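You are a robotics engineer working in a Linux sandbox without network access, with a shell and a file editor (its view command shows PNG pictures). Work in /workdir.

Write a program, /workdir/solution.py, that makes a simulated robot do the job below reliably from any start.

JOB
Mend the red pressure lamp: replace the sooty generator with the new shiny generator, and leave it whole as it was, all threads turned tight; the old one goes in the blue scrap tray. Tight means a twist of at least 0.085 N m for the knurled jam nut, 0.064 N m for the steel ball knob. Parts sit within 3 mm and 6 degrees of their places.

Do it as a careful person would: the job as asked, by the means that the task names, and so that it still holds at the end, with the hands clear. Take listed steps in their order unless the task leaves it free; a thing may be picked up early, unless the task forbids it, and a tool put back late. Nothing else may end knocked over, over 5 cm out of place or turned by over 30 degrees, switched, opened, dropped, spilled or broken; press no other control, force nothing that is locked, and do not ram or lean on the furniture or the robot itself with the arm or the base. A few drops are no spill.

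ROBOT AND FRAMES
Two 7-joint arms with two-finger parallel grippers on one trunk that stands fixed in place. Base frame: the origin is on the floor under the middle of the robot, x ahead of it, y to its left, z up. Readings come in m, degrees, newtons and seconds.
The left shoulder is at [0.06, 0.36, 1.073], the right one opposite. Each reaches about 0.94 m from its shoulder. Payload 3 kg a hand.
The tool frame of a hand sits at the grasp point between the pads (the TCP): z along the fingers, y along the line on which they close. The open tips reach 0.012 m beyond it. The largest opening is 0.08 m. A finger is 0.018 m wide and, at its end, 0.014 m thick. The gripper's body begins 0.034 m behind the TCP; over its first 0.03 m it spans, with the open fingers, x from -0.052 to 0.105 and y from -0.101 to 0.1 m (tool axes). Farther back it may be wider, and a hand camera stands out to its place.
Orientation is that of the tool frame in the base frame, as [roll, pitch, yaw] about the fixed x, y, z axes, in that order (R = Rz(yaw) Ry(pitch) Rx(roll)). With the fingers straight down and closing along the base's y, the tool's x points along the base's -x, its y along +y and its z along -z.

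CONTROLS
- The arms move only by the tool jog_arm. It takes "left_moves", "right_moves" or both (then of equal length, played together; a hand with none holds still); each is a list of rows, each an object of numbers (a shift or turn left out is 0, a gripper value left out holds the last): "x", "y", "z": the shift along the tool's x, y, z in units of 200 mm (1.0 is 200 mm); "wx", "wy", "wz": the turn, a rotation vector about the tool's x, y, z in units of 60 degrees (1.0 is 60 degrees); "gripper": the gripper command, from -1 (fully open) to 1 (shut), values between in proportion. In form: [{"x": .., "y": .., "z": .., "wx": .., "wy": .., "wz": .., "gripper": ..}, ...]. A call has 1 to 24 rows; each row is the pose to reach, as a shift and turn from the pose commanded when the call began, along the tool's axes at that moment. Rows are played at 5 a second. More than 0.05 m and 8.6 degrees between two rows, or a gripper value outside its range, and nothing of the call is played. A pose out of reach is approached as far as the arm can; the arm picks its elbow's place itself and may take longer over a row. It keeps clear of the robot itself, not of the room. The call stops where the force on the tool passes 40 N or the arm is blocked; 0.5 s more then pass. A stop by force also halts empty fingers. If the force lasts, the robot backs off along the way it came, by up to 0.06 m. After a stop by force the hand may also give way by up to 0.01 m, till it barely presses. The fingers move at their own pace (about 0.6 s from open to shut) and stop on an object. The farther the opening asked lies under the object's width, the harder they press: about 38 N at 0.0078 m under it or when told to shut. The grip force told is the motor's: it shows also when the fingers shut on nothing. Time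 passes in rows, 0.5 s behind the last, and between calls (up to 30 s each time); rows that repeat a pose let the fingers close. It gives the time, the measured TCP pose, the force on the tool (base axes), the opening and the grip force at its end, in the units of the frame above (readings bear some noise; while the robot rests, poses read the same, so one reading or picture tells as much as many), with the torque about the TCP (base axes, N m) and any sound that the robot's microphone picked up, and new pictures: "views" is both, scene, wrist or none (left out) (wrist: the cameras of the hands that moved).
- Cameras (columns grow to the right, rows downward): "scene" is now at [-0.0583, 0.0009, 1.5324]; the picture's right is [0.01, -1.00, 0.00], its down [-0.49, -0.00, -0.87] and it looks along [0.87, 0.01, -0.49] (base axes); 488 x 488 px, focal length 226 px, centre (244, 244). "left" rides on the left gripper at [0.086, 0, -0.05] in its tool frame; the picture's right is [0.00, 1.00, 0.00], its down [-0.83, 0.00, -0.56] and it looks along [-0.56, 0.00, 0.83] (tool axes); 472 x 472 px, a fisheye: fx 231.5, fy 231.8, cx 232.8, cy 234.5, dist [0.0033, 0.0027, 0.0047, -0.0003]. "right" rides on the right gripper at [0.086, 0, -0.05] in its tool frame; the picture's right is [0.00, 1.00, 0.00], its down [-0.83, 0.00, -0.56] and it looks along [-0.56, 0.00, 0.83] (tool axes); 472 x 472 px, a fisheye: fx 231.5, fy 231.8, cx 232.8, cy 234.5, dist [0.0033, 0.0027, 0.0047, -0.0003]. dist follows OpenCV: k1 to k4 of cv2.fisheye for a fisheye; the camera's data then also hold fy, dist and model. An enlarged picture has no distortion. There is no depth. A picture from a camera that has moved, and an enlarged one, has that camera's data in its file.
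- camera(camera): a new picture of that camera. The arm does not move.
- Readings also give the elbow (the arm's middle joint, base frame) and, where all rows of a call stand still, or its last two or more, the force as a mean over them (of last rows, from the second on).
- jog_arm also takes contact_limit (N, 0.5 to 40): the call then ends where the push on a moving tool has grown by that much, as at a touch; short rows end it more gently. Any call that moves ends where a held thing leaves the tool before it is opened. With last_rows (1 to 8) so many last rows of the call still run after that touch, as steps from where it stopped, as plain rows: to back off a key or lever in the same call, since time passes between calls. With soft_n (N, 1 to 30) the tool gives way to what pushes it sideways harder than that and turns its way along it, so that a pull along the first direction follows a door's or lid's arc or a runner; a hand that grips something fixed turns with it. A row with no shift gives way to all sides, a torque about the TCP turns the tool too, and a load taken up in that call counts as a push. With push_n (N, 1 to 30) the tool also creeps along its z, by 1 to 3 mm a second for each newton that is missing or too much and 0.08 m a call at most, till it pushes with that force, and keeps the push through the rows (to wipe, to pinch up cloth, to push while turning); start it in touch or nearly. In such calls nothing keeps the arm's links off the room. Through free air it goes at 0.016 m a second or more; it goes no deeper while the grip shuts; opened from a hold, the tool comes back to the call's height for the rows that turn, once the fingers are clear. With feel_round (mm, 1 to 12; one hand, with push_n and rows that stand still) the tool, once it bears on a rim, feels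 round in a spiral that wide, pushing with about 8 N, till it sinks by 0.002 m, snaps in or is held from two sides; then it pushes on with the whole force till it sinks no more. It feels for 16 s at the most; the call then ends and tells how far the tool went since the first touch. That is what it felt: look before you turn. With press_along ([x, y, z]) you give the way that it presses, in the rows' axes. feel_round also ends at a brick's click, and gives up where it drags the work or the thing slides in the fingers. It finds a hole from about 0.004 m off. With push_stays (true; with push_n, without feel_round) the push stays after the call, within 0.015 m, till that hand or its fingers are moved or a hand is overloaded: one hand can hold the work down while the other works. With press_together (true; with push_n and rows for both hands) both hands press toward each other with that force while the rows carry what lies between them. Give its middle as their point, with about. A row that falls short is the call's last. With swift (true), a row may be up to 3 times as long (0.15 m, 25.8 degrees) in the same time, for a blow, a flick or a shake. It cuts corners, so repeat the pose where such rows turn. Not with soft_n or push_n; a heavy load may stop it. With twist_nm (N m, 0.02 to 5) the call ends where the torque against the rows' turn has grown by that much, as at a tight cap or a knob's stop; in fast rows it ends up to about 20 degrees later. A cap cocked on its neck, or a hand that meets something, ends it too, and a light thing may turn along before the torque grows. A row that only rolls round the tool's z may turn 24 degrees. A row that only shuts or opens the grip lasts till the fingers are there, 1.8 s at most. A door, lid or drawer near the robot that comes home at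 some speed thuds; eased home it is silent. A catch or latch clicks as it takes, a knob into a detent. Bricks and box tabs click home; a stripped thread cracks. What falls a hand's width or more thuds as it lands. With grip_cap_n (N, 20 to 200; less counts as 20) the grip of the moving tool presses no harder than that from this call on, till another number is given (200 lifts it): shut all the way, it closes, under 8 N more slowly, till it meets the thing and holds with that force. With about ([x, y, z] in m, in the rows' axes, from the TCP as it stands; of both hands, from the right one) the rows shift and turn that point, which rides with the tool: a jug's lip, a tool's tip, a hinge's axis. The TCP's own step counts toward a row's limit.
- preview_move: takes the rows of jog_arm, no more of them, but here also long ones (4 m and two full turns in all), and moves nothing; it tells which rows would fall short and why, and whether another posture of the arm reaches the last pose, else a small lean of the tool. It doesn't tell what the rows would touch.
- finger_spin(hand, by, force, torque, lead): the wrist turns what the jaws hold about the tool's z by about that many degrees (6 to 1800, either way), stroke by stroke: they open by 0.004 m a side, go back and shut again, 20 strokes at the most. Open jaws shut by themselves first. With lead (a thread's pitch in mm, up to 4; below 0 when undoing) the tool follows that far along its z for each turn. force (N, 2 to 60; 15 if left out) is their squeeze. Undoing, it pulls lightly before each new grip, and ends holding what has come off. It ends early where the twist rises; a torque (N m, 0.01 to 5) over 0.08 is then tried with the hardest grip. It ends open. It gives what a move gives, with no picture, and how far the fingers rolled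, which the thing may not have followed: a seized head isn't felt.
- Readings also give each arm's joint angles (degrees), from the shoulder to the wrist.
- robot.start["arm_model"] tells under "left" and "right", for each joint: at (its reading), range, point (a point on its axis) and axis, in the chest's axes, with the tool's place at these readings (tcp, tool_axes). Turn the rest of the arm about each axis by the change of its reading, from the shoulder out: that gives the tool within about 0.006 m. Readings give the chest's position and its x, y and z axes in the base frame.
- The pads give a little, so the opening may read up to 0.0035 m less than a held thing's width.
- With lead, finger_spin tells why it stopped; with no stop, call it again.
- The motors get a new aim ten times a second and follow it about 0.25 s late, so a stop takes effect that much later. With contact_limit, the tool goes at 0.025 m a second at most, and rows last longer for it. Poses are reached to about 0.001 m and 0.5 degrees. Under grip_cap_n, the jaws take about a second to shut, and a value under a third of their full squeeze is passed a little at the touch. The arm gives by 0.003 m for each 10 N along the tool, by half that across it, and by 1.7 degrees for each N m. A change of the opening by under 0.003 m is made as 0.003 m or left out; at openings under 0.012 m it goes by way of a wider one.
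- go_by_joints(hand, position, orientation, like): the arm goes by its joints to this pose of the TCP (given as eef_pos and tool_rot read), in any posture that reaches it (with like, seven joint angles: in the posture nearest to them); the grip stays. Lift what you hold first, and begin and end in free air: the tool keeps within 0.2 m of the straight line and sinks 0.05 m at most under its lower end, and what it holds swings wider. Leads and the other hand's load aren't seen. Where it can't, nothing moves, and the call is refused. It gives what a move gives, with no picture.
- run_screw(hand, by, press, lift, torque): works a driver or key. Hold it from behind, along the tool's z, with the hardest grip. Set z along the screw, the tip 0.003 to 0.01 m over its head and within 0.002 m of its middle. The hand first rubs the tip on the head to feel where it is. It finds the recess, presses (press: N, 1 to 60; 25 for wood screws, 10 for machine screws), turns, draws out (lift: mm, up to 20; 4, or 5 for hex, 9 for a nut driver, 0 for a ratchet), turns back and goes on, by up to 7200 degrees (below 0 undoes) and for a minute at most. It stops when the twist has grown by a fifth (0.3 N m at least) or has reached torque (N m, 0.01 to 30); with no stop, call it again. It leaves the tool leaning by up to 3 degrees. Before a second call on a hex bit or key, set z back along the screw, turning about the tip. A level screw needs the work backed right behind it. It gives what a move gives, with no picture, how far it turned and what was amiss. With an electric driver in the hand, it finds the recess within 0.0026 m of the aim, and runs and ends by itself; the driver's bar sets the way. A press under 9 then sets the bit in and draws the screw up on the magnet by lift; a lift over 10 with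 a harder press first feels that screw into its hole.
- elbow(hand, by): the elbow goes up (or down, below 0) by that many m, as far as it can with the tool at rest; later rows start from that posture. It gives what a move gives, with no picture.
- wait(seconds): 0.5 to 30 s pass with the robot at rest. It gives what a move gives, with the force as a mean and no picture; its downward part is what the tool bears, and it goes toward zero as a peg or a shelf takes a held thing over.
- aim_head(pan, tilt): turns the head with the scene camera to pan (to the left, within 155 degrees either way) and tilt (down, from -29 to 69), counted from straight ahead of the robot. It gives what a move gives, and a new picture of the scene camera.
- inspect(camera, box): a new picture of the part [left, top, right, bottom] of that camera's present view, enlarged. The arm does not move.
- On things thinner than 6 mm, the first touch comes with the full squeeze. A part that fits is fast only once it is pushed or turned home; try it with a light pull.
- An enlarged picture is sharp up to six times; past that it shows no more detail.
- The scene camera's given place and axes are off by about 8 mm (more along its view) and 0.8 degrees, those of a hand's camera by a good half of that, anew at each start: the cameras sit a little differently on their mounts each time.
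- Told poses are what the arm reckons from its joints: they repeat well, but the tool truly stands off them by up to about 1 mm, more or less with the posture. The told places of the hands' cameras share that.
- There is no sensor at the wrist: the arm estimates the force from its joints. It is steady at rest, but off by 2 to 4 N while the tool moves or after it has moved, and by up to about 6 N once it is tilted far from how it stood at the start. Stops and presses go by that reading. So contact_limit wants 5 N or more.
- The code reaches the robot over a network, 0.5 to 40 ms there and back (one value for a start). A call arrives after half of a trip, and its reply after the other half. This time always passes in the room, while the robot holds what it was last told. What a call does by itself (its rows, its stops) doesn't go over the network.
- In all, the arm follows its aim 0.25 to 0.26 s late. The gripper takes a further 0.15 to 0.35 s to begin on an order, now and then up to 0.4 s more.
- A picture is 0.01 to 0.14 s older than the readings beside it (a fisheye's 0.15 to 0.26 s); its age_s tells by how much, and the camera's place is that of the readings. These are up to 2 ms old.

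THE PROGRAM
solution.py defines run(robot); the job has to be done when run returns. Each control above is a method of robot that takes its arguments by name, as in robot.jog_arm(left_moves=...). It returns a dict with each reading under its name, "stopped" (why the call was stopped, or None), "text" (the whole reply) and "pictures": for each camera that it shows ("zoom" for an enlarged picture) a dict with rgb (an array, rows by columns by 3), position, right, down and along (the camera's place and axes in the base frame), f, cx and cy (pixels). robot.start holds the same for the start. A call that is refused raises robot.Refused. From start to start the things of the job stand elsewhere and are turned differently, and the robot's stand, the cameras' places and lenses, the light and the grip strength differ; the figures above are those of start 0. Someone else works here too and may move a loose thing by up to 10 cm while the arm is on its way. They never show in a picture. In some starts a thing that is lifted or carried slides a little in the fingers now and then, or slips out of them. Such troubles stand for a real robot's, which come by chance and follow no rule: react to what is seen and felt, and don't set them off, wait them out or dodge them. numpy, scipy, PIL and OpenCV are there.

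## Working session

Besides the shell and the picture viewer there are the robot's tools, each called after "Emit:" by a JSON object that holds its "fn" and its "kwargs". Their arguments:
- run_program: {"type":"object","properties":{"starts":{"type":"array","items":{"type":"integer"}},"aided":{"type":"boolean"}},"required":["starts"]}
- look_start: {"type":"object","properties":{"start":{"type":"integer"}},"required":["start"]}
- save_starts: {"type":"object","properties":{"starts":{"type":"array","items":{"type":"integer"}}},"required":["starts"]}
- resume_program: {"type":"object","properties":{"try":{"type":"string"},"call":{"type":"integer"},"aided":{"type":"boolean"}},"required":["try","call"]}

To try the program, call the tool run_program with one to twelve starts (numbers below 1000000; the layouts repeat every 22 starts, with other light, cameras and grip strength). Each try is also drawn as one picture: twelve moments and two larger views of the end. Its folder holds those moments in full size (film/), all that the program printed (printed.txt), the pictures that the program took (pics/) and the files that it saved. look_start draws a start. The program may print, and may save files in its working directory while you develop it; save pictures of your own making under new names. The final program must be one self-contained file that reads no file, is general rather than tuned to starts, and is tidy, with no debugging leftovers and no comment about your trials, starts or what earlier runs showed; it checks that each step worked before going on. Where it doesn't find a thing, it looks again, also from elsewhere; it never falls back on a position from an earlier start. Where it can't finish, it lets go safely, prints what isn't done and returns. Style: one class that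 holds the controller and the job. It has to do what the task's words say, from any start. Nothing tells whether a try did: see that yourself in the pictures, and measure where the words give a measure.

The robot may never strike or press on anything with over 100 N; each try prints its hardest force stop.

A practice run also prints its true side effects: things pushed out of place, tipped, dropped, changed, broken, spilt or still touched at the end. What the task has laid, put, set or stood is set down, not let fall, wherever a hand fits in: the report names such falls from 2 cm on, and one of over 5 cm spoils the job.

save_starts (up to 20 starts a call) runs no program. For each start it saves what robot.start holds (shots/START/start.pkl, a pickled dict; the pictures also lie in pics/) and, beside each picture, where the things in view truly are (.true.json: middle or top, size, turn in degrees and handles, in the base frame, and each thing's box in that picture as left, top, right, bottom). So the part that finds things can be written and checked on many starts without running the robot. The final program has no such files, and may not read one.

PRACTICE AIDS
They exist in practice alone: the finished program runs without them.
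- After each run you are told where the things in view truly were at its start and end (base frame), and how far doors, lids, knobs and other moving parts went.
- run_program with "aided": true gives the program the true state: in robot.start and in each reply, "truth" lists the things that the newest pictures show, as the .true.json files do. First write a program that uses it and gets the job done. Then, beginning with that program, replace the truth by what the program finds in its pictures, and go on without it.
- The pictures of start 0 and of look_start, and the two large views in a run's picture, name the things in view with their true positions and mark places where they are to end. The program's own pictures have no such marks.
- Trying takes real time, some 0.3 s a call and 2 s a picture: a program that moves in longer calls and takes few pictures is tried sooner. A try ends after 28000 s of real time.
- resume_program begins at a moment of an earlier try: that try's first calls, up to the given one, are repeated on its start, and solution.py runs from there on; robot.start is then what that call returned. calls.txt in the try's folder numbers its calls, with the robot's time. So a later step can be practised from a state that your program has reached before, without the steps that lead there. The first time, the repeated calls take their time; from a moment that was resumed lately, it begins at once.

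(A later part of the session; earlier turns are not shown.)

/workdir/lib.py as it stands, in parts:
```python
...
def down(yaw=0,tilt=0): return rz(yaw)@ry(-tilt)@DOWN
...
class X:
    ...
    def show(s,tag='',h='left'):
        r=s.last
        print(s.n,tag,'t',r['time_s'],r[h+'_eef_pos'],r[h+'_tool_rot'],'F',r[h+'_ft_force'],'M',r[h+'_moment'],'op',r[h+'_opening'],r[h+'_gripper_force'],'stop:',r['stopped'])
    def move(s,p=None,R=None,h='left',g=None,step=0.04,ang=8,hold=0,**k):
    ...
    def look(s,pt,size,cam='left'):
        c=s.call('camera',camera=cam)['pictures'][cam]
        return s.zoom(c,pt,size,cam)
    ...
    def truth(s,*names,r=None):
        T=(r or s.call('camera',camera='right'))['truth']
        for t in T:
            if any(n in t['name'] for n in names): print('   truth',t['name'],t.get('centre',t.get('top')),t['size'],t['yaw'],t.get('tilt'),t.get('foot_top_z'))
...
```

View /tmp/a.png

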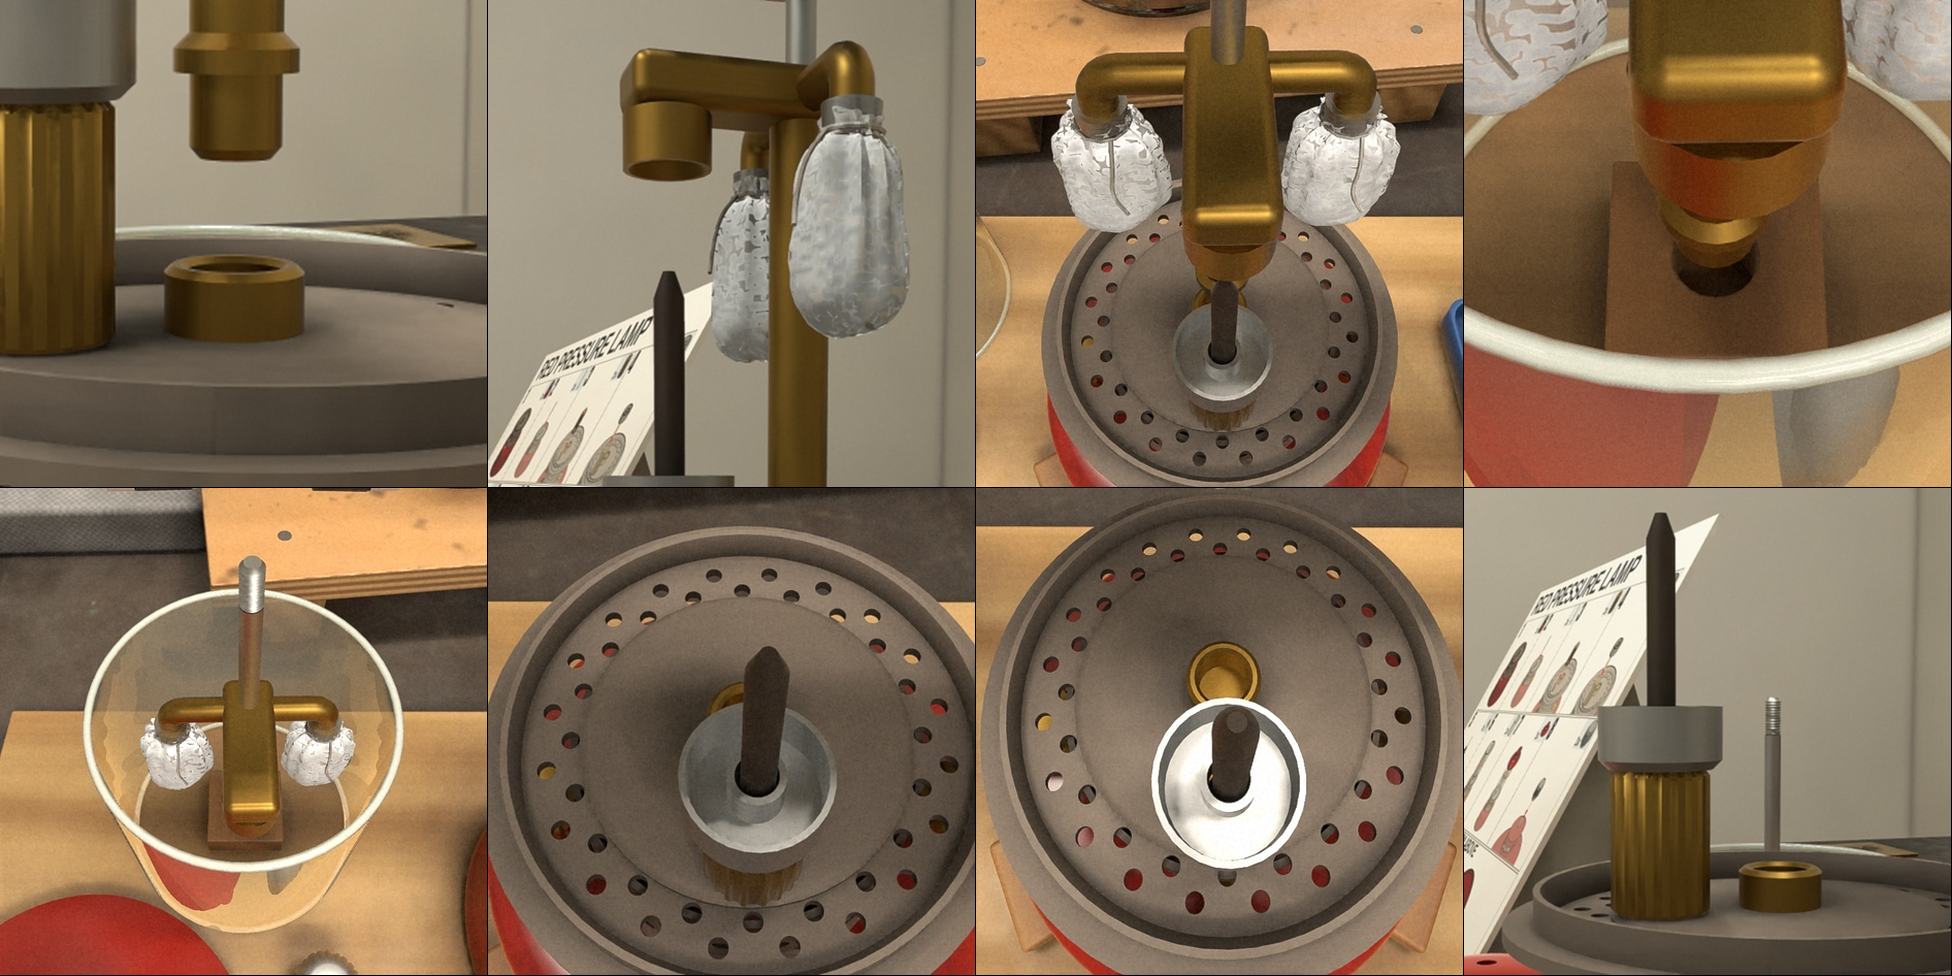

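```bash
cd /workdir; ls; cat lib.py; cat solution.py; ls runs; cat tools/mont.py; cat tools/ortho.py
```

```text
__pycache__
lib.py
pics
runs
shots
solution.py
start0
tools
import numpy as np, pickle
from scipy.spatial.transform import Rotation as Rot
DOWN=np.diag([-1.,1,-1])
def rz(a): return Rot.from_euler('z',a,degrees=True).as_matrix()
def ry(a): return Rot.from_euler('y',a,degrees=True).as_matrix()
def rx(a): return Rot.from_euler('x',a,degrees=True).as_matrix()
def down(yaw=0,tilt=0): return rz(yaw)@ry(-tilt)@DOWN
def reach(p,R,h='left'):
    w=np.array(p)-0.207*R[:,2]-[0.06,0.36 if h=='left' else -0.36,1.073]; a=w@R[:,2]
    return np.hypot(np.linalg.norm(w-a*R[:,2])-0.088,a)
class X:
    def __init__(s,robot): s.r=robot; s.last=robot.start; s.n=0; s.log=[]
    def call(s,name,**k):
        r=getattr(s.r,name)(**k); s.n+=1
        if 'left_eef_pos' in r: s.last=r
        return r
    def pose(s,h='left'):
        return np.array(s.last[h+'_eef_pos']),Rot.from_euler('xyz',s.last[h+'_tool_rot'],degrees=True).as_matrix()
    def show(s,tag='',h='left'):
        r=s.last
        print(s.n,tag,'t',r['time_s'],r[h+'_eef_pos'],r[h+'_tool_rot'],'F',r[h+'_ft_force'],'M',r[h+'_moment'],'op',r[h+'_opening'],r[h+'_gripper_force'],'stop:',r['stopped'])
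    def move(s,p=None,R=None,h='left',g=None,step=0.04,ang=8,hold=0,**k):
        while True:
            p0,R0=s.pose(h)
            pp=p0 if p is None else np.array(p,float); RR=R0 if R is None else R
            assert reach(pp,RR,h)<0.716,(pp,reach(pp,RR,h))
            d=R0.T@(pp-p0); w=Rot.from_matrix(R0.T@RR).as_rotvec(degrees=True)
            n=max(1,int(np.ceil(max(np.linalg.norm(d)/step,np.linalg.norm(w)/ang))))
            rows=[]
            for i in range(1,min(n,24-hold)+1):
                f=i/n
                row=dict(zip(['x','y','z','wx','wy','wz'],[*map(float,d*f/.2),*map(float,w*f/60)]))
                if g is not None: row['gripper']=g
                rows.append(row)
            rows+= [rows[-1]]*hold
            r=s.call('jog_arm',**{h+'_moves':rows},**k)
            if n<=24-hold or r['stopped']:
                if np.linalg.norm(s.pose(h)[0]-pp)>0.003 and not r['stopped']: print('SHORT',pp); s.show('',h); s.tail(); print(r[h+'_joint angles'])
                return r
            p,R=pp,RR
    def grip(s,w,h='left',**k):
        return s.call('jog_arm',**{h+'_moves':[{'gripper':float(np.clip(1-w/0.04,-1,1))}]},**k)
    def look(s,pt,size,cam='left'):
        c=s.call('camera',camera=cam)['pictures'][cam]
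        return s.zoom(c,pt,size,cam)
    def zoom(s,c,pt,size,cam='left'):
        d=np.array(pt)-c['position']; v=np.array([d@c['right'],d@c['down'],d@c['along']])
        if 'dist' in c:
            r=np.hypot(v[0],v[1]); th=np.arctan2(r,v[2]); u=c['cx']+c['f']*th*v[0]/r; w=c['cy']+c['f']*th*v[1]/r
        else:
            u=c['cx']+c['f']*v[0]/v[2]; w=c['cy']+c['f']*v[1]/v[2]
        hs=max(20,c['f']*size/2/np.linalg.norm(d))
        N=c['rgb'].shape[0]; hs=min(hs,N/2-1); u=np.clip(u,hs,N-hs); w=np.clip(w,hs,N-hs)
        return s.call('inspect',camera=cam,box=[int(u-hs),int(w-hs),int(u+hs),int(w+hs)])['pictures']['zoom']
    def truth(s,*names,r=None):
        T=(r or s.call('camera',camera='right'))['truth']
        for t in T:
            if any(n in t['name'] for n in names): print('   truth',t['name'],t.get('centre',t.get('top')),t['size'],t['yaw'],t.get('tilt'),t.get('foot_top_z'))
    def tail(s):
        print('\n'.join(l for l in s.last['text'].split('\n') if not l.startswith(('left_','right_','chest','time_s','head'))))
import sys; sys.path.insert(0,'/workdir')
from lib import *
def run(robot):
    x=X(robot)
    L=np.array([0.755,0.1105,0])
    P=L+[-0.014,-0.037,0]
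    u=np.array([np.cos(np.radians(40)),np.sin(np.radians(40)),0])
    x.move(L+[0,0.0005,1.102],step=0.005); x.show()
    x.move(P+[0,0,0.975],h='right'); 
    x.move(P-0.06*u+[0,0,0.985],h='right')
    x.move([0.70,-0.02,1.03],down(75,50),h='right',g=-1); x.show('','right')
    x.look(L+[0,0,0.965],0.06,'right')
    x.look(L+[-0.015,0,1.04],0.09,'right')
    x.look(L+[0,0,1.0],0.12,'left')
    B=L+[0.055,0.16,0]
    x.move(L+[0.03,0.03,1.102],step=0.02); x.show()
    x.move(B+[0,0,1.08],step=0.02); x.show()
    x.move(B+[0,0,0.985],contact_limit=6); x.show()
    x.look(B+[0,0,0.85],0.07,'left')
    x.move(B+[0,0,0.96],contact_limit=5,step=0.002); x.show()
    x.truth('burner',r=x.call('camera',camera='left'))
    x.grip(0.02); x.show()
    x.truth('burner',r=x.call('camera',camera='left'))
    x.move(B+[0,0,1.03],step=0.02); x.show()
    x.truth('burner',r=x.call('camera',camera='left'))
    x.look(B+[0,0,0.92],0.14,'left')
    x.move(L+[0,0,1.08],down(0)); x.show()
    x.look(L+[-0.01,0,0.97],0.09,'left')
    x.move(L+[0.04,0,1.06],down(0)); x.show()
    x.look(L+[-0.01,0,0.97],0.09,'left')
    x.look(L+[-0.015,0,0.99],0.1,'right')
002_start1
003_start0
004_start1
005_start2
006_start2
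007_start2
008_start2
009_start2
010_start2
011_start2
012_start2
013_start2
014_start2
015_start2
016_start2
import sys
from PIL import Image
out=sys.argv[1]; cols=int(sys.argv[2]); fs=sys.argv[3:]
S=488
if fs[0].isdigit(): S=int(fs[0]); fs=fs[1:]
rows=(len(fs)+cols-1)//cols
W=Image.new('RGB',(S*cols,S*rows))
for i,f in enumerate(fs):
    im=Image.open(f).convert("RGB"); im=im.rotate(180) if __import__("os").environ.get("ROT") else im; s=S/max(im.size); im=im.resize((int(im.size[0]*s),int(im.size[1]*s)),Image.LANCZOS)
    W.paste(im,(S*(i%cols),S*(i//cols)))
W.save(out)
import sys,json,numpy as np,cv2
from PIL import Image
def load(f):
    c=json.load(open(f.replace('.png','.json'))); c={k:(np.array(v) if isinstance(v,list) else v) for k,v in c.items()}
    c['rgb']=np.array(Image.open(f).convert('RGB')); return c
def proj(c,P):
    d=P-c['position']; x,y,z=d@c['right'],d@c['down'],d@c['along']
    if 'dist' in c:
        r=np.hypot(x,y); t=np.arctan2(r,z); k=c['dist']; td=t*(1+k[0]*t**2+k[1]*t**4+k[2]*t**6+k[3]*t**8)
        return c['cx']+c['f']*td*x/r, c['cy']+c['fy']*td*y/r
    return c['cx']+c['f']*x/z, c['cy']+c['f']*y/z
def ortho(c,L,z,xr=(-.2,.3),yr=(-.45,.45),s=0.0006,grid=True):
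    xs=np.arange(xr[1],xr[0],-s); ys=np.arange(yr[1],yr[0],-s)
    X,Y=np.meshgrid(xs,ys,indexing='ij')
    u,v=proj(c,np.stack([X+L[0],Y+L[1],X*0+z],-1))
    im=cv2.remap(c['rgb'],u.astype('f4'),v.astype('f4'),cv2.INTER_CUBIC)
    if grid:
      for g in np.arange(-.5,.5,.05):
        i=int(round((xr[1]-g)/s)); j=int(round((yr[1]-g)/s))
        if 0<=i<im.shape[0]: im[i,::4]=(0,255,255); cv2.putText(im,'%.2f'%g,(0,i),0,.4,(255,255,0))
        if 0<=j<im.shape[1]: im[::4,j]=(0,255,255); cv2.putText(im,'%.2f'%g,(j,12),0,.4,(255,255,0))
    return im
if __name__=='__main__':
    L=[float(sys.argv[1]),float(sys.argv[2])]
    Image.fromarray(np.vstack([ortho(load(f),L,float(sys.argv[3])) for f in sys.argv[4:]])).save('/tmp/a.png')
```

```bash
cd /workdir; ls runs/016_start2 runs/016_start2/pics | head -80; tail -30 runs/016_start2/calls.txt; cat runs/016_start2/printed.txt | tail -40; nproc; free -g; python3 -c "import cv2,scipy,numpy;print(cv2.__version__,scipy.__version__,numpy.__version__)"
```

```text
runs/016_start2:
calls.txt
film
film.png
pics
printed.txt
solution.py

runs/016_start2/pics:
136_right.json
136_right.png
137_zoom.json
137_zoom.png
138_right.json
138_right.png
139_zoom.json
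139_zoom.png
140_left.json
140_left.png
141_zoom.json
141_zoom.png
145_left.json
145_left.png
146_zoom.json
146_zoom.png
148_left.json
148_left.png
150_left.json
150_left.png
152_left.json
152_left.png
153_left.json
153_left.png
154_zoom.json
154_zoom.png
157_left.json
157_left.png
158_zoom.json
158_zoom.png
160_left.json
160_left.png
161_zoom.json
161_zoom.png
162_right.json
162_right.png
163_zoom.json
163_zoom.png
108 348.0 s jog_arm
109 348.9 s jog_arm
110 350.4 s jog_arm
111 350.4 s camera
112 350.5 s inspect
113 350.5 s camera
114 350.5 s inspect
115 350.5 s camera
116 350.5 s inspect
117 351.6 s jog_arm
118 353.5 s jog_arm
119 357.8 s jog_arm
120 357.8 s camera
121 357.8 s inspect
122 360.8 s jog_arm
123 360.8 s camera
124 361.9 s jog_arm
125 361.9 s camera
126 363.2 s jog_arm
127 363.2 s camera
128 363.2 s camera
129 363.2 s inspect
130 364.8 s jog_arm
131 364.8 s camera
132 364.8 s inspect
133 365.8 s jog_arm
134 365.8 s camera
135 365.8 s inspect
136 365.8 s camera
137 365.8 s inspect
1  t 347.3 [0.7544, 0.1104, 1.1017] [180.0, 0.1, 180.0] F [1.5, -0.4, -1.7] M [0.18, -0.04, -0.06] op 0.0054 39.4 stop: None
SHORT [0.741  0.0735 0.975 ]
2  t 348.0 [0.7413, 0.074, 0.9686] [179.5, 59.9, -140.4] F [0.6, 0.7, -1.2] M [0.23, -0.03, -0.05] op 0.0 26.6 stop: None
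right joints allow a turn about the tool's z of: [300.0, -140.0]
[58.8, 46.2, -29.6, 83.4, 121.8, 14.9, -105.4]
4  t 350.4 [0.6996, -0.0198, 1.031] [179.6, 49.8, -105.5] F [-0.7, 2.9, -0.1] M [-0.18, -0.15, -0.28] op 0.0799 0.0 stop: None
11  t 351.6 [0.7853, 0.1406, 1.1029] [180.0, 0.1, 180.0] F [0.6, 2.2, -0.6] M [0.01, -0.03, -0.09] op 0.0054 39.5 stop: None
12  t 353.5 [0.81, 0.2711, 1.0788] [180.0, 0.0, 180.0] F [1.5, 0.3, 1.1] M [0.15, -0.11, 0.17] op 0.0054 38.5 stop: None
13  t 357.8 [0.8103, 0.2705, 0.9858] [180.0, 0.1, 180.0] F [1.6, -0.4, -0.5] M [0.2, 0.08, 0.25] op 0.0054 39.1 stop: None
16  t 360.8 [0.8106, 0.2699, 0.9666] [180.0, 0.1, 180.0] F [-0.3, -0.3, 0.3] M [0.0, -0.1, 0.11] op 0.0054 39.4 stop: stopped in row 13 (left hand): the force on the tool changed by as much as was asked; the commanded pose now lies on the row's line, as far along as the tool got
   truth tarnished burner [0.797, 0.269, 0.914] [0.075, 0.046, 0.158] -89.0 0 [0.835, 0.993]
18  t 361.9 [0.8106, 0.2699, 0.9666] [180.0, 0.1, 180.0] F [-0.1, -0.3, 0.4] M [0.01, -0.11, 0.11] op 0.0205 0.1 stop: None
   truth tarnished burner [0.797, 0.269, 0.914] [0.075, 0.046, 0.158] -89.0 0 [0.835, 0.993]
20  t 363.2 [0.8092, 0.2706, 1.03] [180.0, 0.1, 180.0] F [-0.1, -0.4, 1.2] M [0.14, -0.01, 0.16] op 0.0205 0.1 stop: None
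   truth tarnished burner [0.797, 0.269, 0.914] [0.075, 0.046, 0.158] -89.0 0 [0.835, 0.993]
24  t 364.8 [0.7556, 0.1105, 1.0799] [179.9, 0.2, -179.9] F [-0.2, 0.7, 0.9] M [0.05, -0.3, -0.05] op 0.0205 0.1 stop: None
27  t 365.8 [0.7946, 0.1101, 1.0599] [-180.0, 0.1, 180.0] F [0.8, -0.2, -3.9] M [0.13, 0.05, 0.15] op 0.0205 0.0 stop: None
2
               total        used        free      shared  buff/cache   available
Mem:               3           0           3           0           0           3
Swap:              0           0           0
4.12.0 1.16.1 2.3.5
```

```bash
cd /workdir; P=runs/016_start2/pics; python3 tools/mont.py /tmp/a.png 3 $P/137_zoom.png $P/139_zoom.png $P/141_zoom.png $P/158_zoom.png $P/161_zoom.png $P/163_zoom.png
```

```text
(no output)
```

View /tmp/a.png

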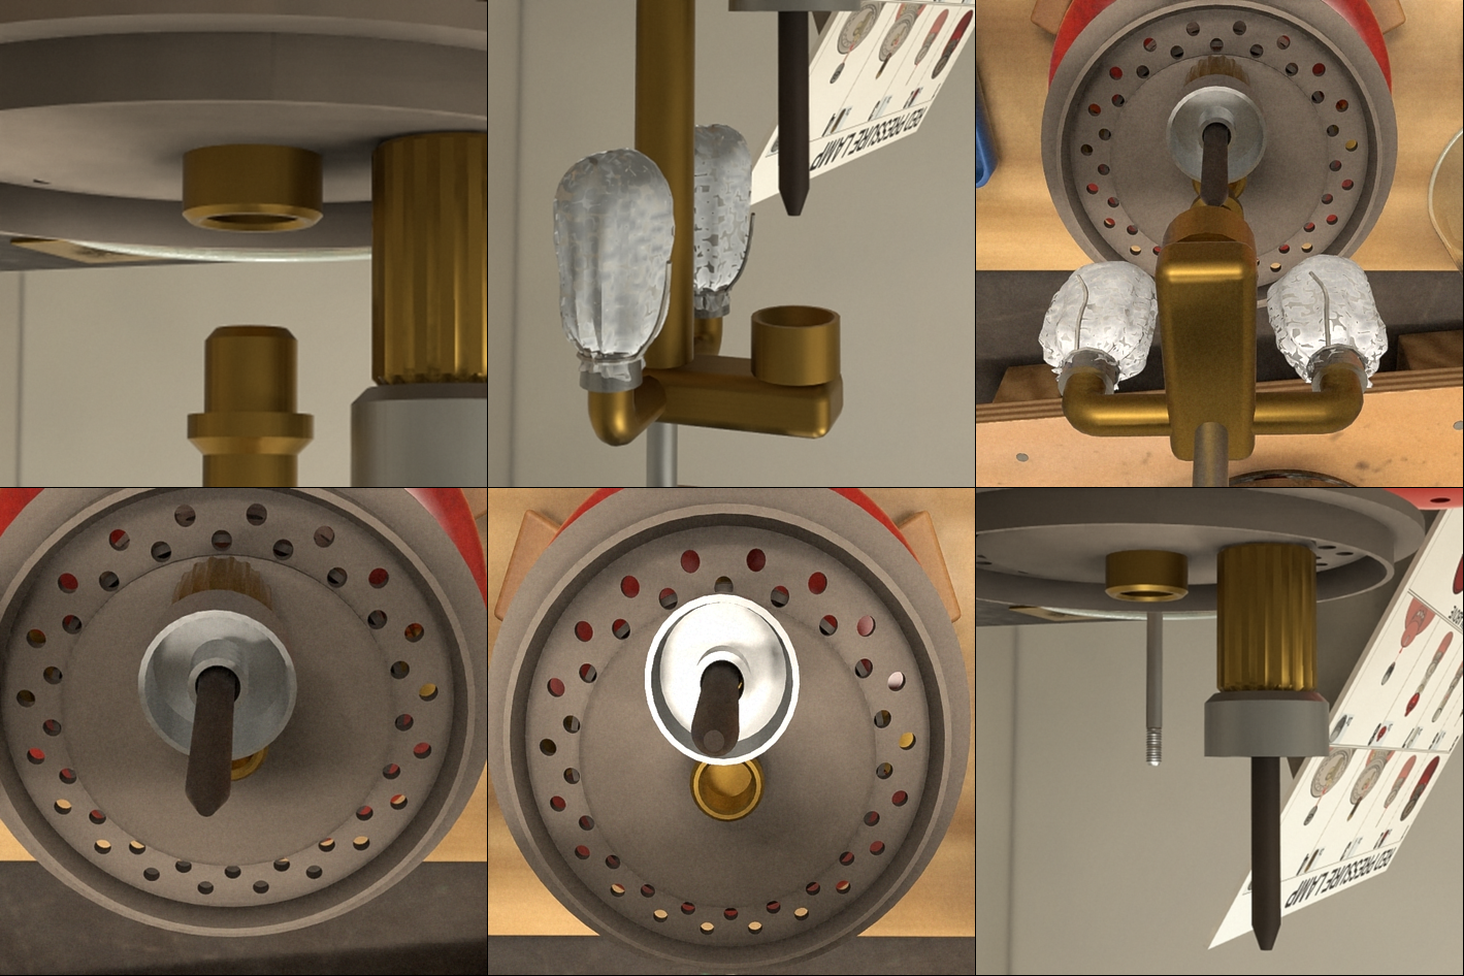

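View /workdir/runs/016_start2/film.png

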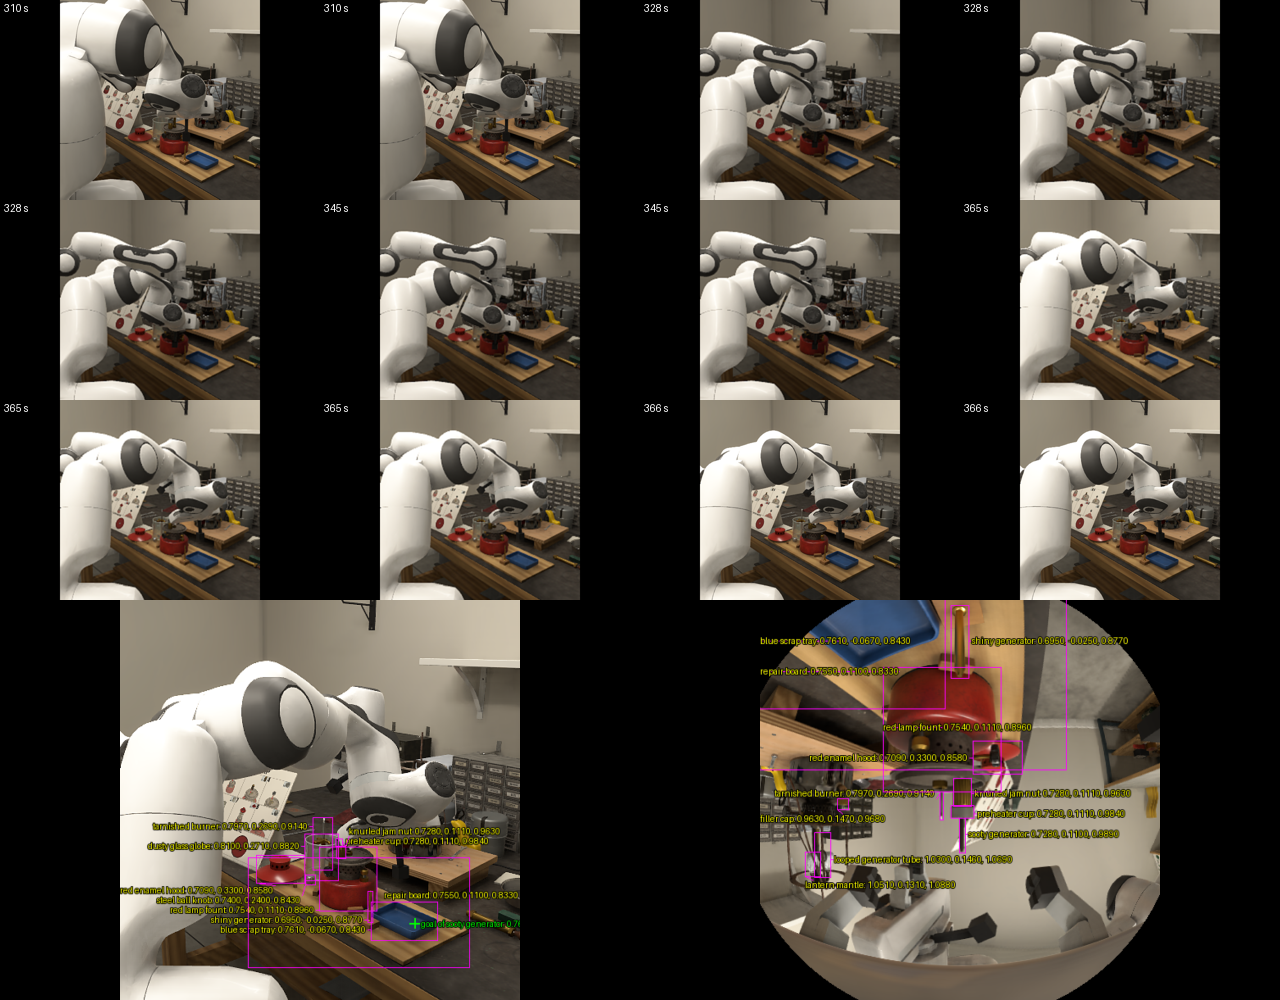

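```bash
cd /workdir; cat > solution.py <<'EOF'
import sys; sys.path.insert(0,'/workdir')
from lib import *
def run(robot):
    x=X(robot)
    L=np.array([0.7545,0.1105,0]); G=L+[-0.027,0,0]
    x.truth('nut','cup','generator','fount')
    x.move(G+[0,0,1.06],down(0),g=-0.3); x.show()
    x.move(G+[0,0,1.01],down(0)); x.show()
    x.move(G+[0,0,0.975],down(0),contact_limit=5,step=0.002); x.show()
    x.look(G+[0,0,1.0],0.1,'right')
    x.move(G+[0,0,1.08],down(0)); x.show()
    x.move(G+[-0.04,0,1.08],down(-90)); x.show(); print(x.last['left_joint angles'])
    x.move(G+[-0.04,0,1.08],down(-170)); x.show(); print(x.last['left_joint angles'])
    x.move(G+[-0.04,0,1.05],down(180-20,-45)); x.show(); print(x.last['left_joint angles'])
    x.look(G+[0,0,0.98],0.1,'left')
    for yaw in (-50,-80,-20,10,40,-20):
        x.move(G+[0,0,1.06],down(180+yaw,-45)); x.show(str(yaw)); print(x.last['left_joint angles'],x.last['left_elbow'])
    x.look(G+[0,0,0.98],0.1,'left')
    x.truth('nut','cup','generator','fount')
EOF
```

```text
(no output)
```

Emit:
{"fn": "resume_program", "kwargs": {"try": "runs/016_start2", "call": 137, "aided": true}}

```text
start 2: the program crashed; ended at 366 s after 1 calls; force stops 0; side effects: none; picture: runs/017_start2/film.png
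truly, at the start (base frame, m): shiny generator middle [0.695, -0.025, 0.877], turned -90.0 degrees; preheater cup middle [0.728, 0.11, 0.984], turned -90.0 degrees; dusty glass globe middle [0.755, 0.11, 0.995], turned -90.0 degrees; red enamel hood middle [0.755, 0.11, 1.064], turned -90.0 degrees; knurled jam nut middle [0.728, 0.11, 0.963], turned -90.0 degrees; tarnished burner middle [0.742, 0.11, 1.024], turned -90.0 degrees; steel ball knob middle [0.755, 0.11, 1.103], turned -90.0 degrees; scrap top [0.761, -0.067, 0.836], turned 93.0 degrees
truly, at the end (base frame, m): shiny generator middle [0.695, -0.025, 0.877], turned -90.0 degrees; preheater cup middle [0.728, 0.111, 0.984], turned -89.0 degrees; dusty glass globe middle [0.81, 0.271, 0.882], turned -10.0 degrees; red enamel hood middle [0.709, 0.33, 0.858], turned -114.0 degrees; knurled jam nut middle [0.728, 0.111, 0.963], turned -89.0 degrees; tarnished burner middle [0.797, 0.269, 0.914], turned -89.0 degrees; steel ball knob middle [0.74, 0.24, 0.843], turned -13.0 degrees; sooty generator middle [0.728, 0.11, 0.989], turned -89.0 degrees; scrap top [0.761, -0.067, 0.836], turned 93.0 degrees; red lamp fount middle [0.754, 0.111, 0.896], turned -89.0 degrees; filler cap middle [0.963, 0.147, 0.968], turned -90.0 degrees; blue scrap tray middle [0.761, -0.067, 0.843], turned 93.0 degrees; repair board middle [0.755, 0.11, 0.833], turned -90.0 degrees; looped generator tube middle [1.03, 0.146, 1.069], turned -90.0 degrees; generator jam nut middle [1.042, 0.144, 1.023], turned to 0.0 degrees (shut 0.0, open 1440.0); lantern mantle middle [1.051, 0.131, 1.088], turned -90.0 degrees
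truly, parts that move: generator jam nut turns from 0 (shut) to 1440 (open) degrees: 0 at the start, 0 to 0 on the way, 0 at the end
   truth shiny generator [0.695, -0.025, 0.877] [0.01, 0.01, 0.082] -90.0 0 [0.836, 0.918]
   truth preheater cup [0.728, 0.111, 0.984] [0.026, 0.025, 0.013] -89.0 0 [0.978, 0.991]
   truth knurled jam nut [0.728, 0.111, 0.963] [0.021, 0.021, 0.03] -89.0 0 [0.948, 0.978]
   truth sooty generator [0.728, 0.11, 0.989] [0.01, 0.01, 0.082] -89.0 0 [0.948, 1.03]
   truth red lamp fount [0.754, 0.111, 0.896] [0.14, 0.141, 0.124] -89.0 0 [0.834, 0.958]
   truth looped generator tube [1.03, 0.146, 1.069] [0.011, 0.03, 0.1] -90.0 0 [1.019, 1.119]
Traceback (most recent call last):
  File "solution.py", line 6, in run
    x.truth('nut','cup','generator','fount')
    ~~~~~~~^^^^^^^^^^^^^^^^^^^^^^^^^^^^^^^^^
  File "/workdir/lib.py", line 58, in truth
    if any(n in t['name'] for n in names): print('   truth',t['name'],t.get('centre',t.get('top')),t['size'],t['yaw'],t.get('tilt'),t.get('foot_top_z'))
                                                                                                   ~^^^^^^^^
KeyError: 'size'
```

```bash
cd /workdir; sed -i "s/if any(n in t\['name'\] for n in names): print/if any(n in t['name'] for n in names) and 'size' in t and 'looped' not in t['name']: print/" lib.py
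sed -i "s/    def __init__(s,robot): s.r=robot; s.last=robot.start; s.n=0; s.log=\[\]/    def __init__(s,robot):\n        s.r=robot; s.last=robot.start; s.n=0; s.log=[]\n        if 'left_eef_pos' not in s.last: s.call('wait',seconds=0.5)/" lib.py; sed -n 11,16p lib.py
```

```text
class X:
    def __init__(s,robot):
        s.r=robot; s.last=robot.start; s.n=0; s.log=[]
        if 'left_eef_pos' not in s.last: s.call('wait',seconds=0.5)
    def call(s,name,**k):
        r=getattr(s.r,name)(**k); s.n+=1
```

Emit:
{"fn": "resume_program", "kwargs": {"try": "runs/016_start2", "call": 137, "aided": true}}

```text
start 2: the program ran to its end; ended at 391 s after 21 calls; force stops 0; side effects: none; picture: runs/018_start2/film.png
truly, at the start (base frame, m): shiny generator middle [0.695, -0.025, 0.877], turned -90.0 degrees; preheater cup middle [0.728, 0.11, 0.984], turned -90.0 degrees; dusty glass globe middle [0.755, 0.11, 0.995], turned -90.0 degrees; red enamel hood middle [0.755, 0.11, 1.064], turned -90.0 degrees; knurled jam nut middle [0.728, 0.11, 0.963], turned -90.0 degrees; tarnished burner middle [0.742, 0.11, 1.024], turned -90.0 degrees; steel ball knob middle [0.755, 0.11, 1.103], turned -90.0 degrees; scrap top [0.761, -0.067, 0.836], turned 93.0 degrees
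truly, at the end (base frame, m): shiny generator middle [0.695, -0.025, 0.877], turned -90.0 degrees; preheater cup middle [0.728, 0.111, 0.984], turned -89.0 degrees; dusty glass globe middle [0.81, 0.271, 0.882], turned -10.0 degrees; red enamel hood middle [0.709, 0.33, 0.858], turned -114.0 degrees; knurled jam nut middle [0.728, 0.111, 0.963], turned -89.0 degrees; tarnished burner middle [0.797, 0.269, 0.914], turned -89.0 degrees; steel ball knob middle [0.74, 0.24, 0.843], turned -13.0 degrees; sooty generator middle [0.728, 0.11, 0.989], turned -89.0 degrees; scrap top [0.761, -0.067, 0.836], turned 93.0 degrees; red lamp fount middle [0.754, 0.111, 0.896], turned -89.0 degrees; blue scrap tray middle [0.761, -0.067, 0.843], turned 93.0 degrees; repair board middle [0.755, 0.11, 0.833], turned -90.0 degrees; filler cap middle [0.963, 0.147, 0.968], turned -90.0 degrees; looped generator tube middle [1.03, 0.146, 1.069], turned -90.0 degrees; generator jam nut middle [1.042, 0.144, 1.023], turned to 0.0 degrees (shut 0.0, open 1440.0); lantern mantle middle [1.051, 0.131, 1.088], turned -90.0 degrees
truly, parts that move: generator jam nut turns from 0 (shut) to 1440 (open) degrees: 0 at the start, 0 to 0 on the way, 0 at the end; fuel valve wheel turns from 0 (shut) to 180 (open) degrees: 0 at the start, 0 to 0 on the way, 0 at the end
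.2, 180.0] F [3.7, -0.3, 2.2] M [0.03, 0.03, 0.1] op 0.0524 0.0 stop: stopped in row 10 (left hand): the force on the tool changed by as much as was asked; the commanded pose now lies on the row's line, as far along as the tool got
7  t 372.9 [0.7278, 0.1106, 1.08] [-179.8, 0.1, -180.0] F [0.2, -1.5, 0.4] M [0.15, -0.08, 0.0] op 0.0524 0.0 stop: None
8  t 375.8 [0.6875, 0.1112, 1.08] [-180.0, 0.1, 89.7] F [2.4, 1.1, 0.7] M [0.07, 0.16, 0.17] op 0.0524 0.1 stop: None
[4.0, 23.8, 21.6, 86.4, -8.9, 71.5, -63.5]
9  t 378.5 [0.6865, 0.11, 1.0798] [-179.9, -0.2, 10.1] F [-1.1, 0.3, 1.6] M [0.04, -0.12, 0.02] op 0.0524 0.0 stop: None
[-4.3, 25.5, 32.4, 86.4, -14.2, 72.1, -139.9]
10  t 380.6 [0.6877, 0.1107, 1.0501] [179.8, -44.9, -19.7] F [2.3, -1.1, -2.5] M [0.2, -0.01, 0.06] op 0.0524 0.0 stop: None
[-2.6, 14.0, 19.3, 121.4, -47.6, 0.8, -138.2]
13 -50 t 382.7 [0.7277, 0.1095, 1.0594] [179.7, -45.2, -50.0] F [0.2, 0.0, -2.2] M [-0.1, -0.1, 0.3] op 0.0524 0.0 stop: None
[-44.6, 42.8, 69.2, 111.4, -34.2, 15.7, -195.2] [0.282, 0.4709, 1.285]
14 -80 t 384.2 [0.7262, 0.1102, 1.0605] [179.9, -44.7, -77.4] F [1.7, 0.3, -0.4] M [0.18, 0.09, -0.14] op 0.0524 0.1 stop: None
[-44.7, 98.7, 106.6, 96.8, -76.3, 67.5, -208.7] [0.34, 0.5261, 1.0479]
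15 -20 t 386.4 [0.7274, 0.1102, 1.0605] [-179.8, -45.4, -20.2] F [-0.7, 0.2, -1.0] M [0.06, -0.06, 0.15] op 0.0524 0.1 stop: None
[-49.4, 69.4, 90.3, 109.6, -105.8, 51.2, -126.3] [0.3151, 0.5299, 1.1849]
16 10 t 387.7 [0.7277, 0.1109, 1.0601] [179.8, -44.6, 10.4] F [-0.5, 1.3, -1.3] M [-0.09, -0.2, -0.01] op 0.0524 0.1 stop: None
[-41.2, 60.6, 88.5, 106.8, -107.1, 71.4, -95.4] [0.3219, 0.4799, 1.226]
17 40 t 389.0 [0.7272, 0.1107, 1.0594] [-179.8, -45.0, 37.4] F [0.1, 1.0, 1.0] M [-0.08, 0.09, 0.18] op 0.0524 0.1 stop: None
[-27.7, 57.1, 83.3, 96.0, -101.4, 91.6, -76.0] [0.338, 0.4132, 1.2371]
18 -20 t 391.2 [0.7279, 0.1102, 1.0605] [-179.8, -45.0, -20.3] F [0.3, 0.8, -1.4] M [-0.01, -0.3, 0.07] op 0.0524 0.1 stop: None
[-49.2, 69.1, 90.2, 109.4, -105.0, 51.2, -126.7] [0.3149, 0.529, 1.186]
   truth shiny generator [0.695, -0.025, 0.877] [0.01, 0.01, 0.082] -90.0 0 [0.836, 0.918]
   truth preheater cup [0.728, 0.111, 0.984] [0.026, 0.025, 0.013] -89.0 0 [0.978, 0.991]
   truth knurled jam nut [0.728, 0.111, 0.963] [0.021, 0.021, 0.03] -89.0 0 [0.948, 0.978]
   truth sooty generator [0.728, 0.11, 0.989] [0.01, 0.01, 0.082] -89.0 0 [0.948, 1.03]
   truth red lamp fount [0.754, 0.111, 0.896] [0.14, 0.141, 0.124] -89.0 0 [0.834, 0.958]
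```

```bash
cd /workdir; head -14 runs/018_start2/printed.txt; ls runs/018_start2/pics; P=runs/018_start2/pics; python3 tools/mont.py /tmp/a.png 3 $(ls $P/*.png | tail -7 | head -6)
```

```text
   truth shiny generator [0.695, -0.025, 0.877] [0.01, 0.01, 0.082] -90.0 0 [0.836, 0.918]
   truth preheater cup [0.728, 0.111, 0.984] [0.026, 0.025, 0.013] -89.0 0 [0.978, 0.991]
   truth knurled jam nut [0.728, 0.111, 0.963] [0.021, 0.021, 0.03] -89.0 0 [0.948, 0.978]
   truth sooty generator [0.728, 0.11, 0.989] [0.01, 0.01, 0.082] -89.0 0 [0.948, 1.03]
   truth red lamp fount [0.754, 0.111, 0.896] [0.14, 0.141, 0.124] -89.0 0 [0.834, 0.958]
2  t 367.6 [0.7285, 0.1098, 1.0596] [179.9, -0.2, 180.0] F [-1.2, -0.8, 0.8] M [0.18, -0.31, 0.1] op 0.0524 0.0 stop: None
3  t 369.3 [0.7267, 0.1114, 1.0114] [179.9, -0.1, 180.0] F [1.0, -0.2, -0.6] M [-0.02, 0.07, 0.17] op 0.0524 0.1 stop: None
4  t 371.8 [0.7268, 0.1106, 0.9959] [179.9, -0.2, 180.0] F [3.7, -0.3, 2.2] M [0.03, 0.03, 0.1] op 0.0524 0.0 stop: stopped in row 10 (left hand): the force on the tool changed by as much as was asked; the commanded pose now lies on the row's line, as far along as the tool got
7  t 372.9 [0.7278, 0.1106, 1.08] [-179.8, 0.1, -180.0] F [0.2, -1.5, 0.4] M [0.15, -0.08, 0.0] op 0.0524 0.0 stop: None
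8  t 375.8 [0.6875, 0.1112, 1.08] [-180.0, 0.1, 89.7] F [2.4, 1.1, 0.7] M [0.07, 0.16, 0.17] op 0.0524 0.1 stop: None
[4.0, 23.8, 21.6, 86.4, -8.9, 71.5, -63.5]
9  t 378.5 [0.6865, 0.11, 1.0798] [-179.9, -0.2, 10.1] F [-1.1, 0.3, 1.6] M [0.04, -0.12, 0.02] op 0.0524 0.0 stop: None
[-4.3, 25.5, 32.4, 86.4, -14.2, 72.1, -139.9]
10  t 380.6 [0.6877, 0.1107, 1.0501] [179.8, -44.9, -19.7] F [2.3, -1.1, -2.5] M [0.2, -0.01, 0.06] op 0.0524 0.0 stop: None
166_zoom.json
166_zoom.png
167_right.json
167_right.png
171_right.json
171_right.png
172_zoom.json
172_zoom.png
177_left.json
177_left.png
178_zoom.json
178_zoom.png
186_left.json
186_left.png
187_zoom.json
187_zoom.png
188_right.json
188_right.png
```

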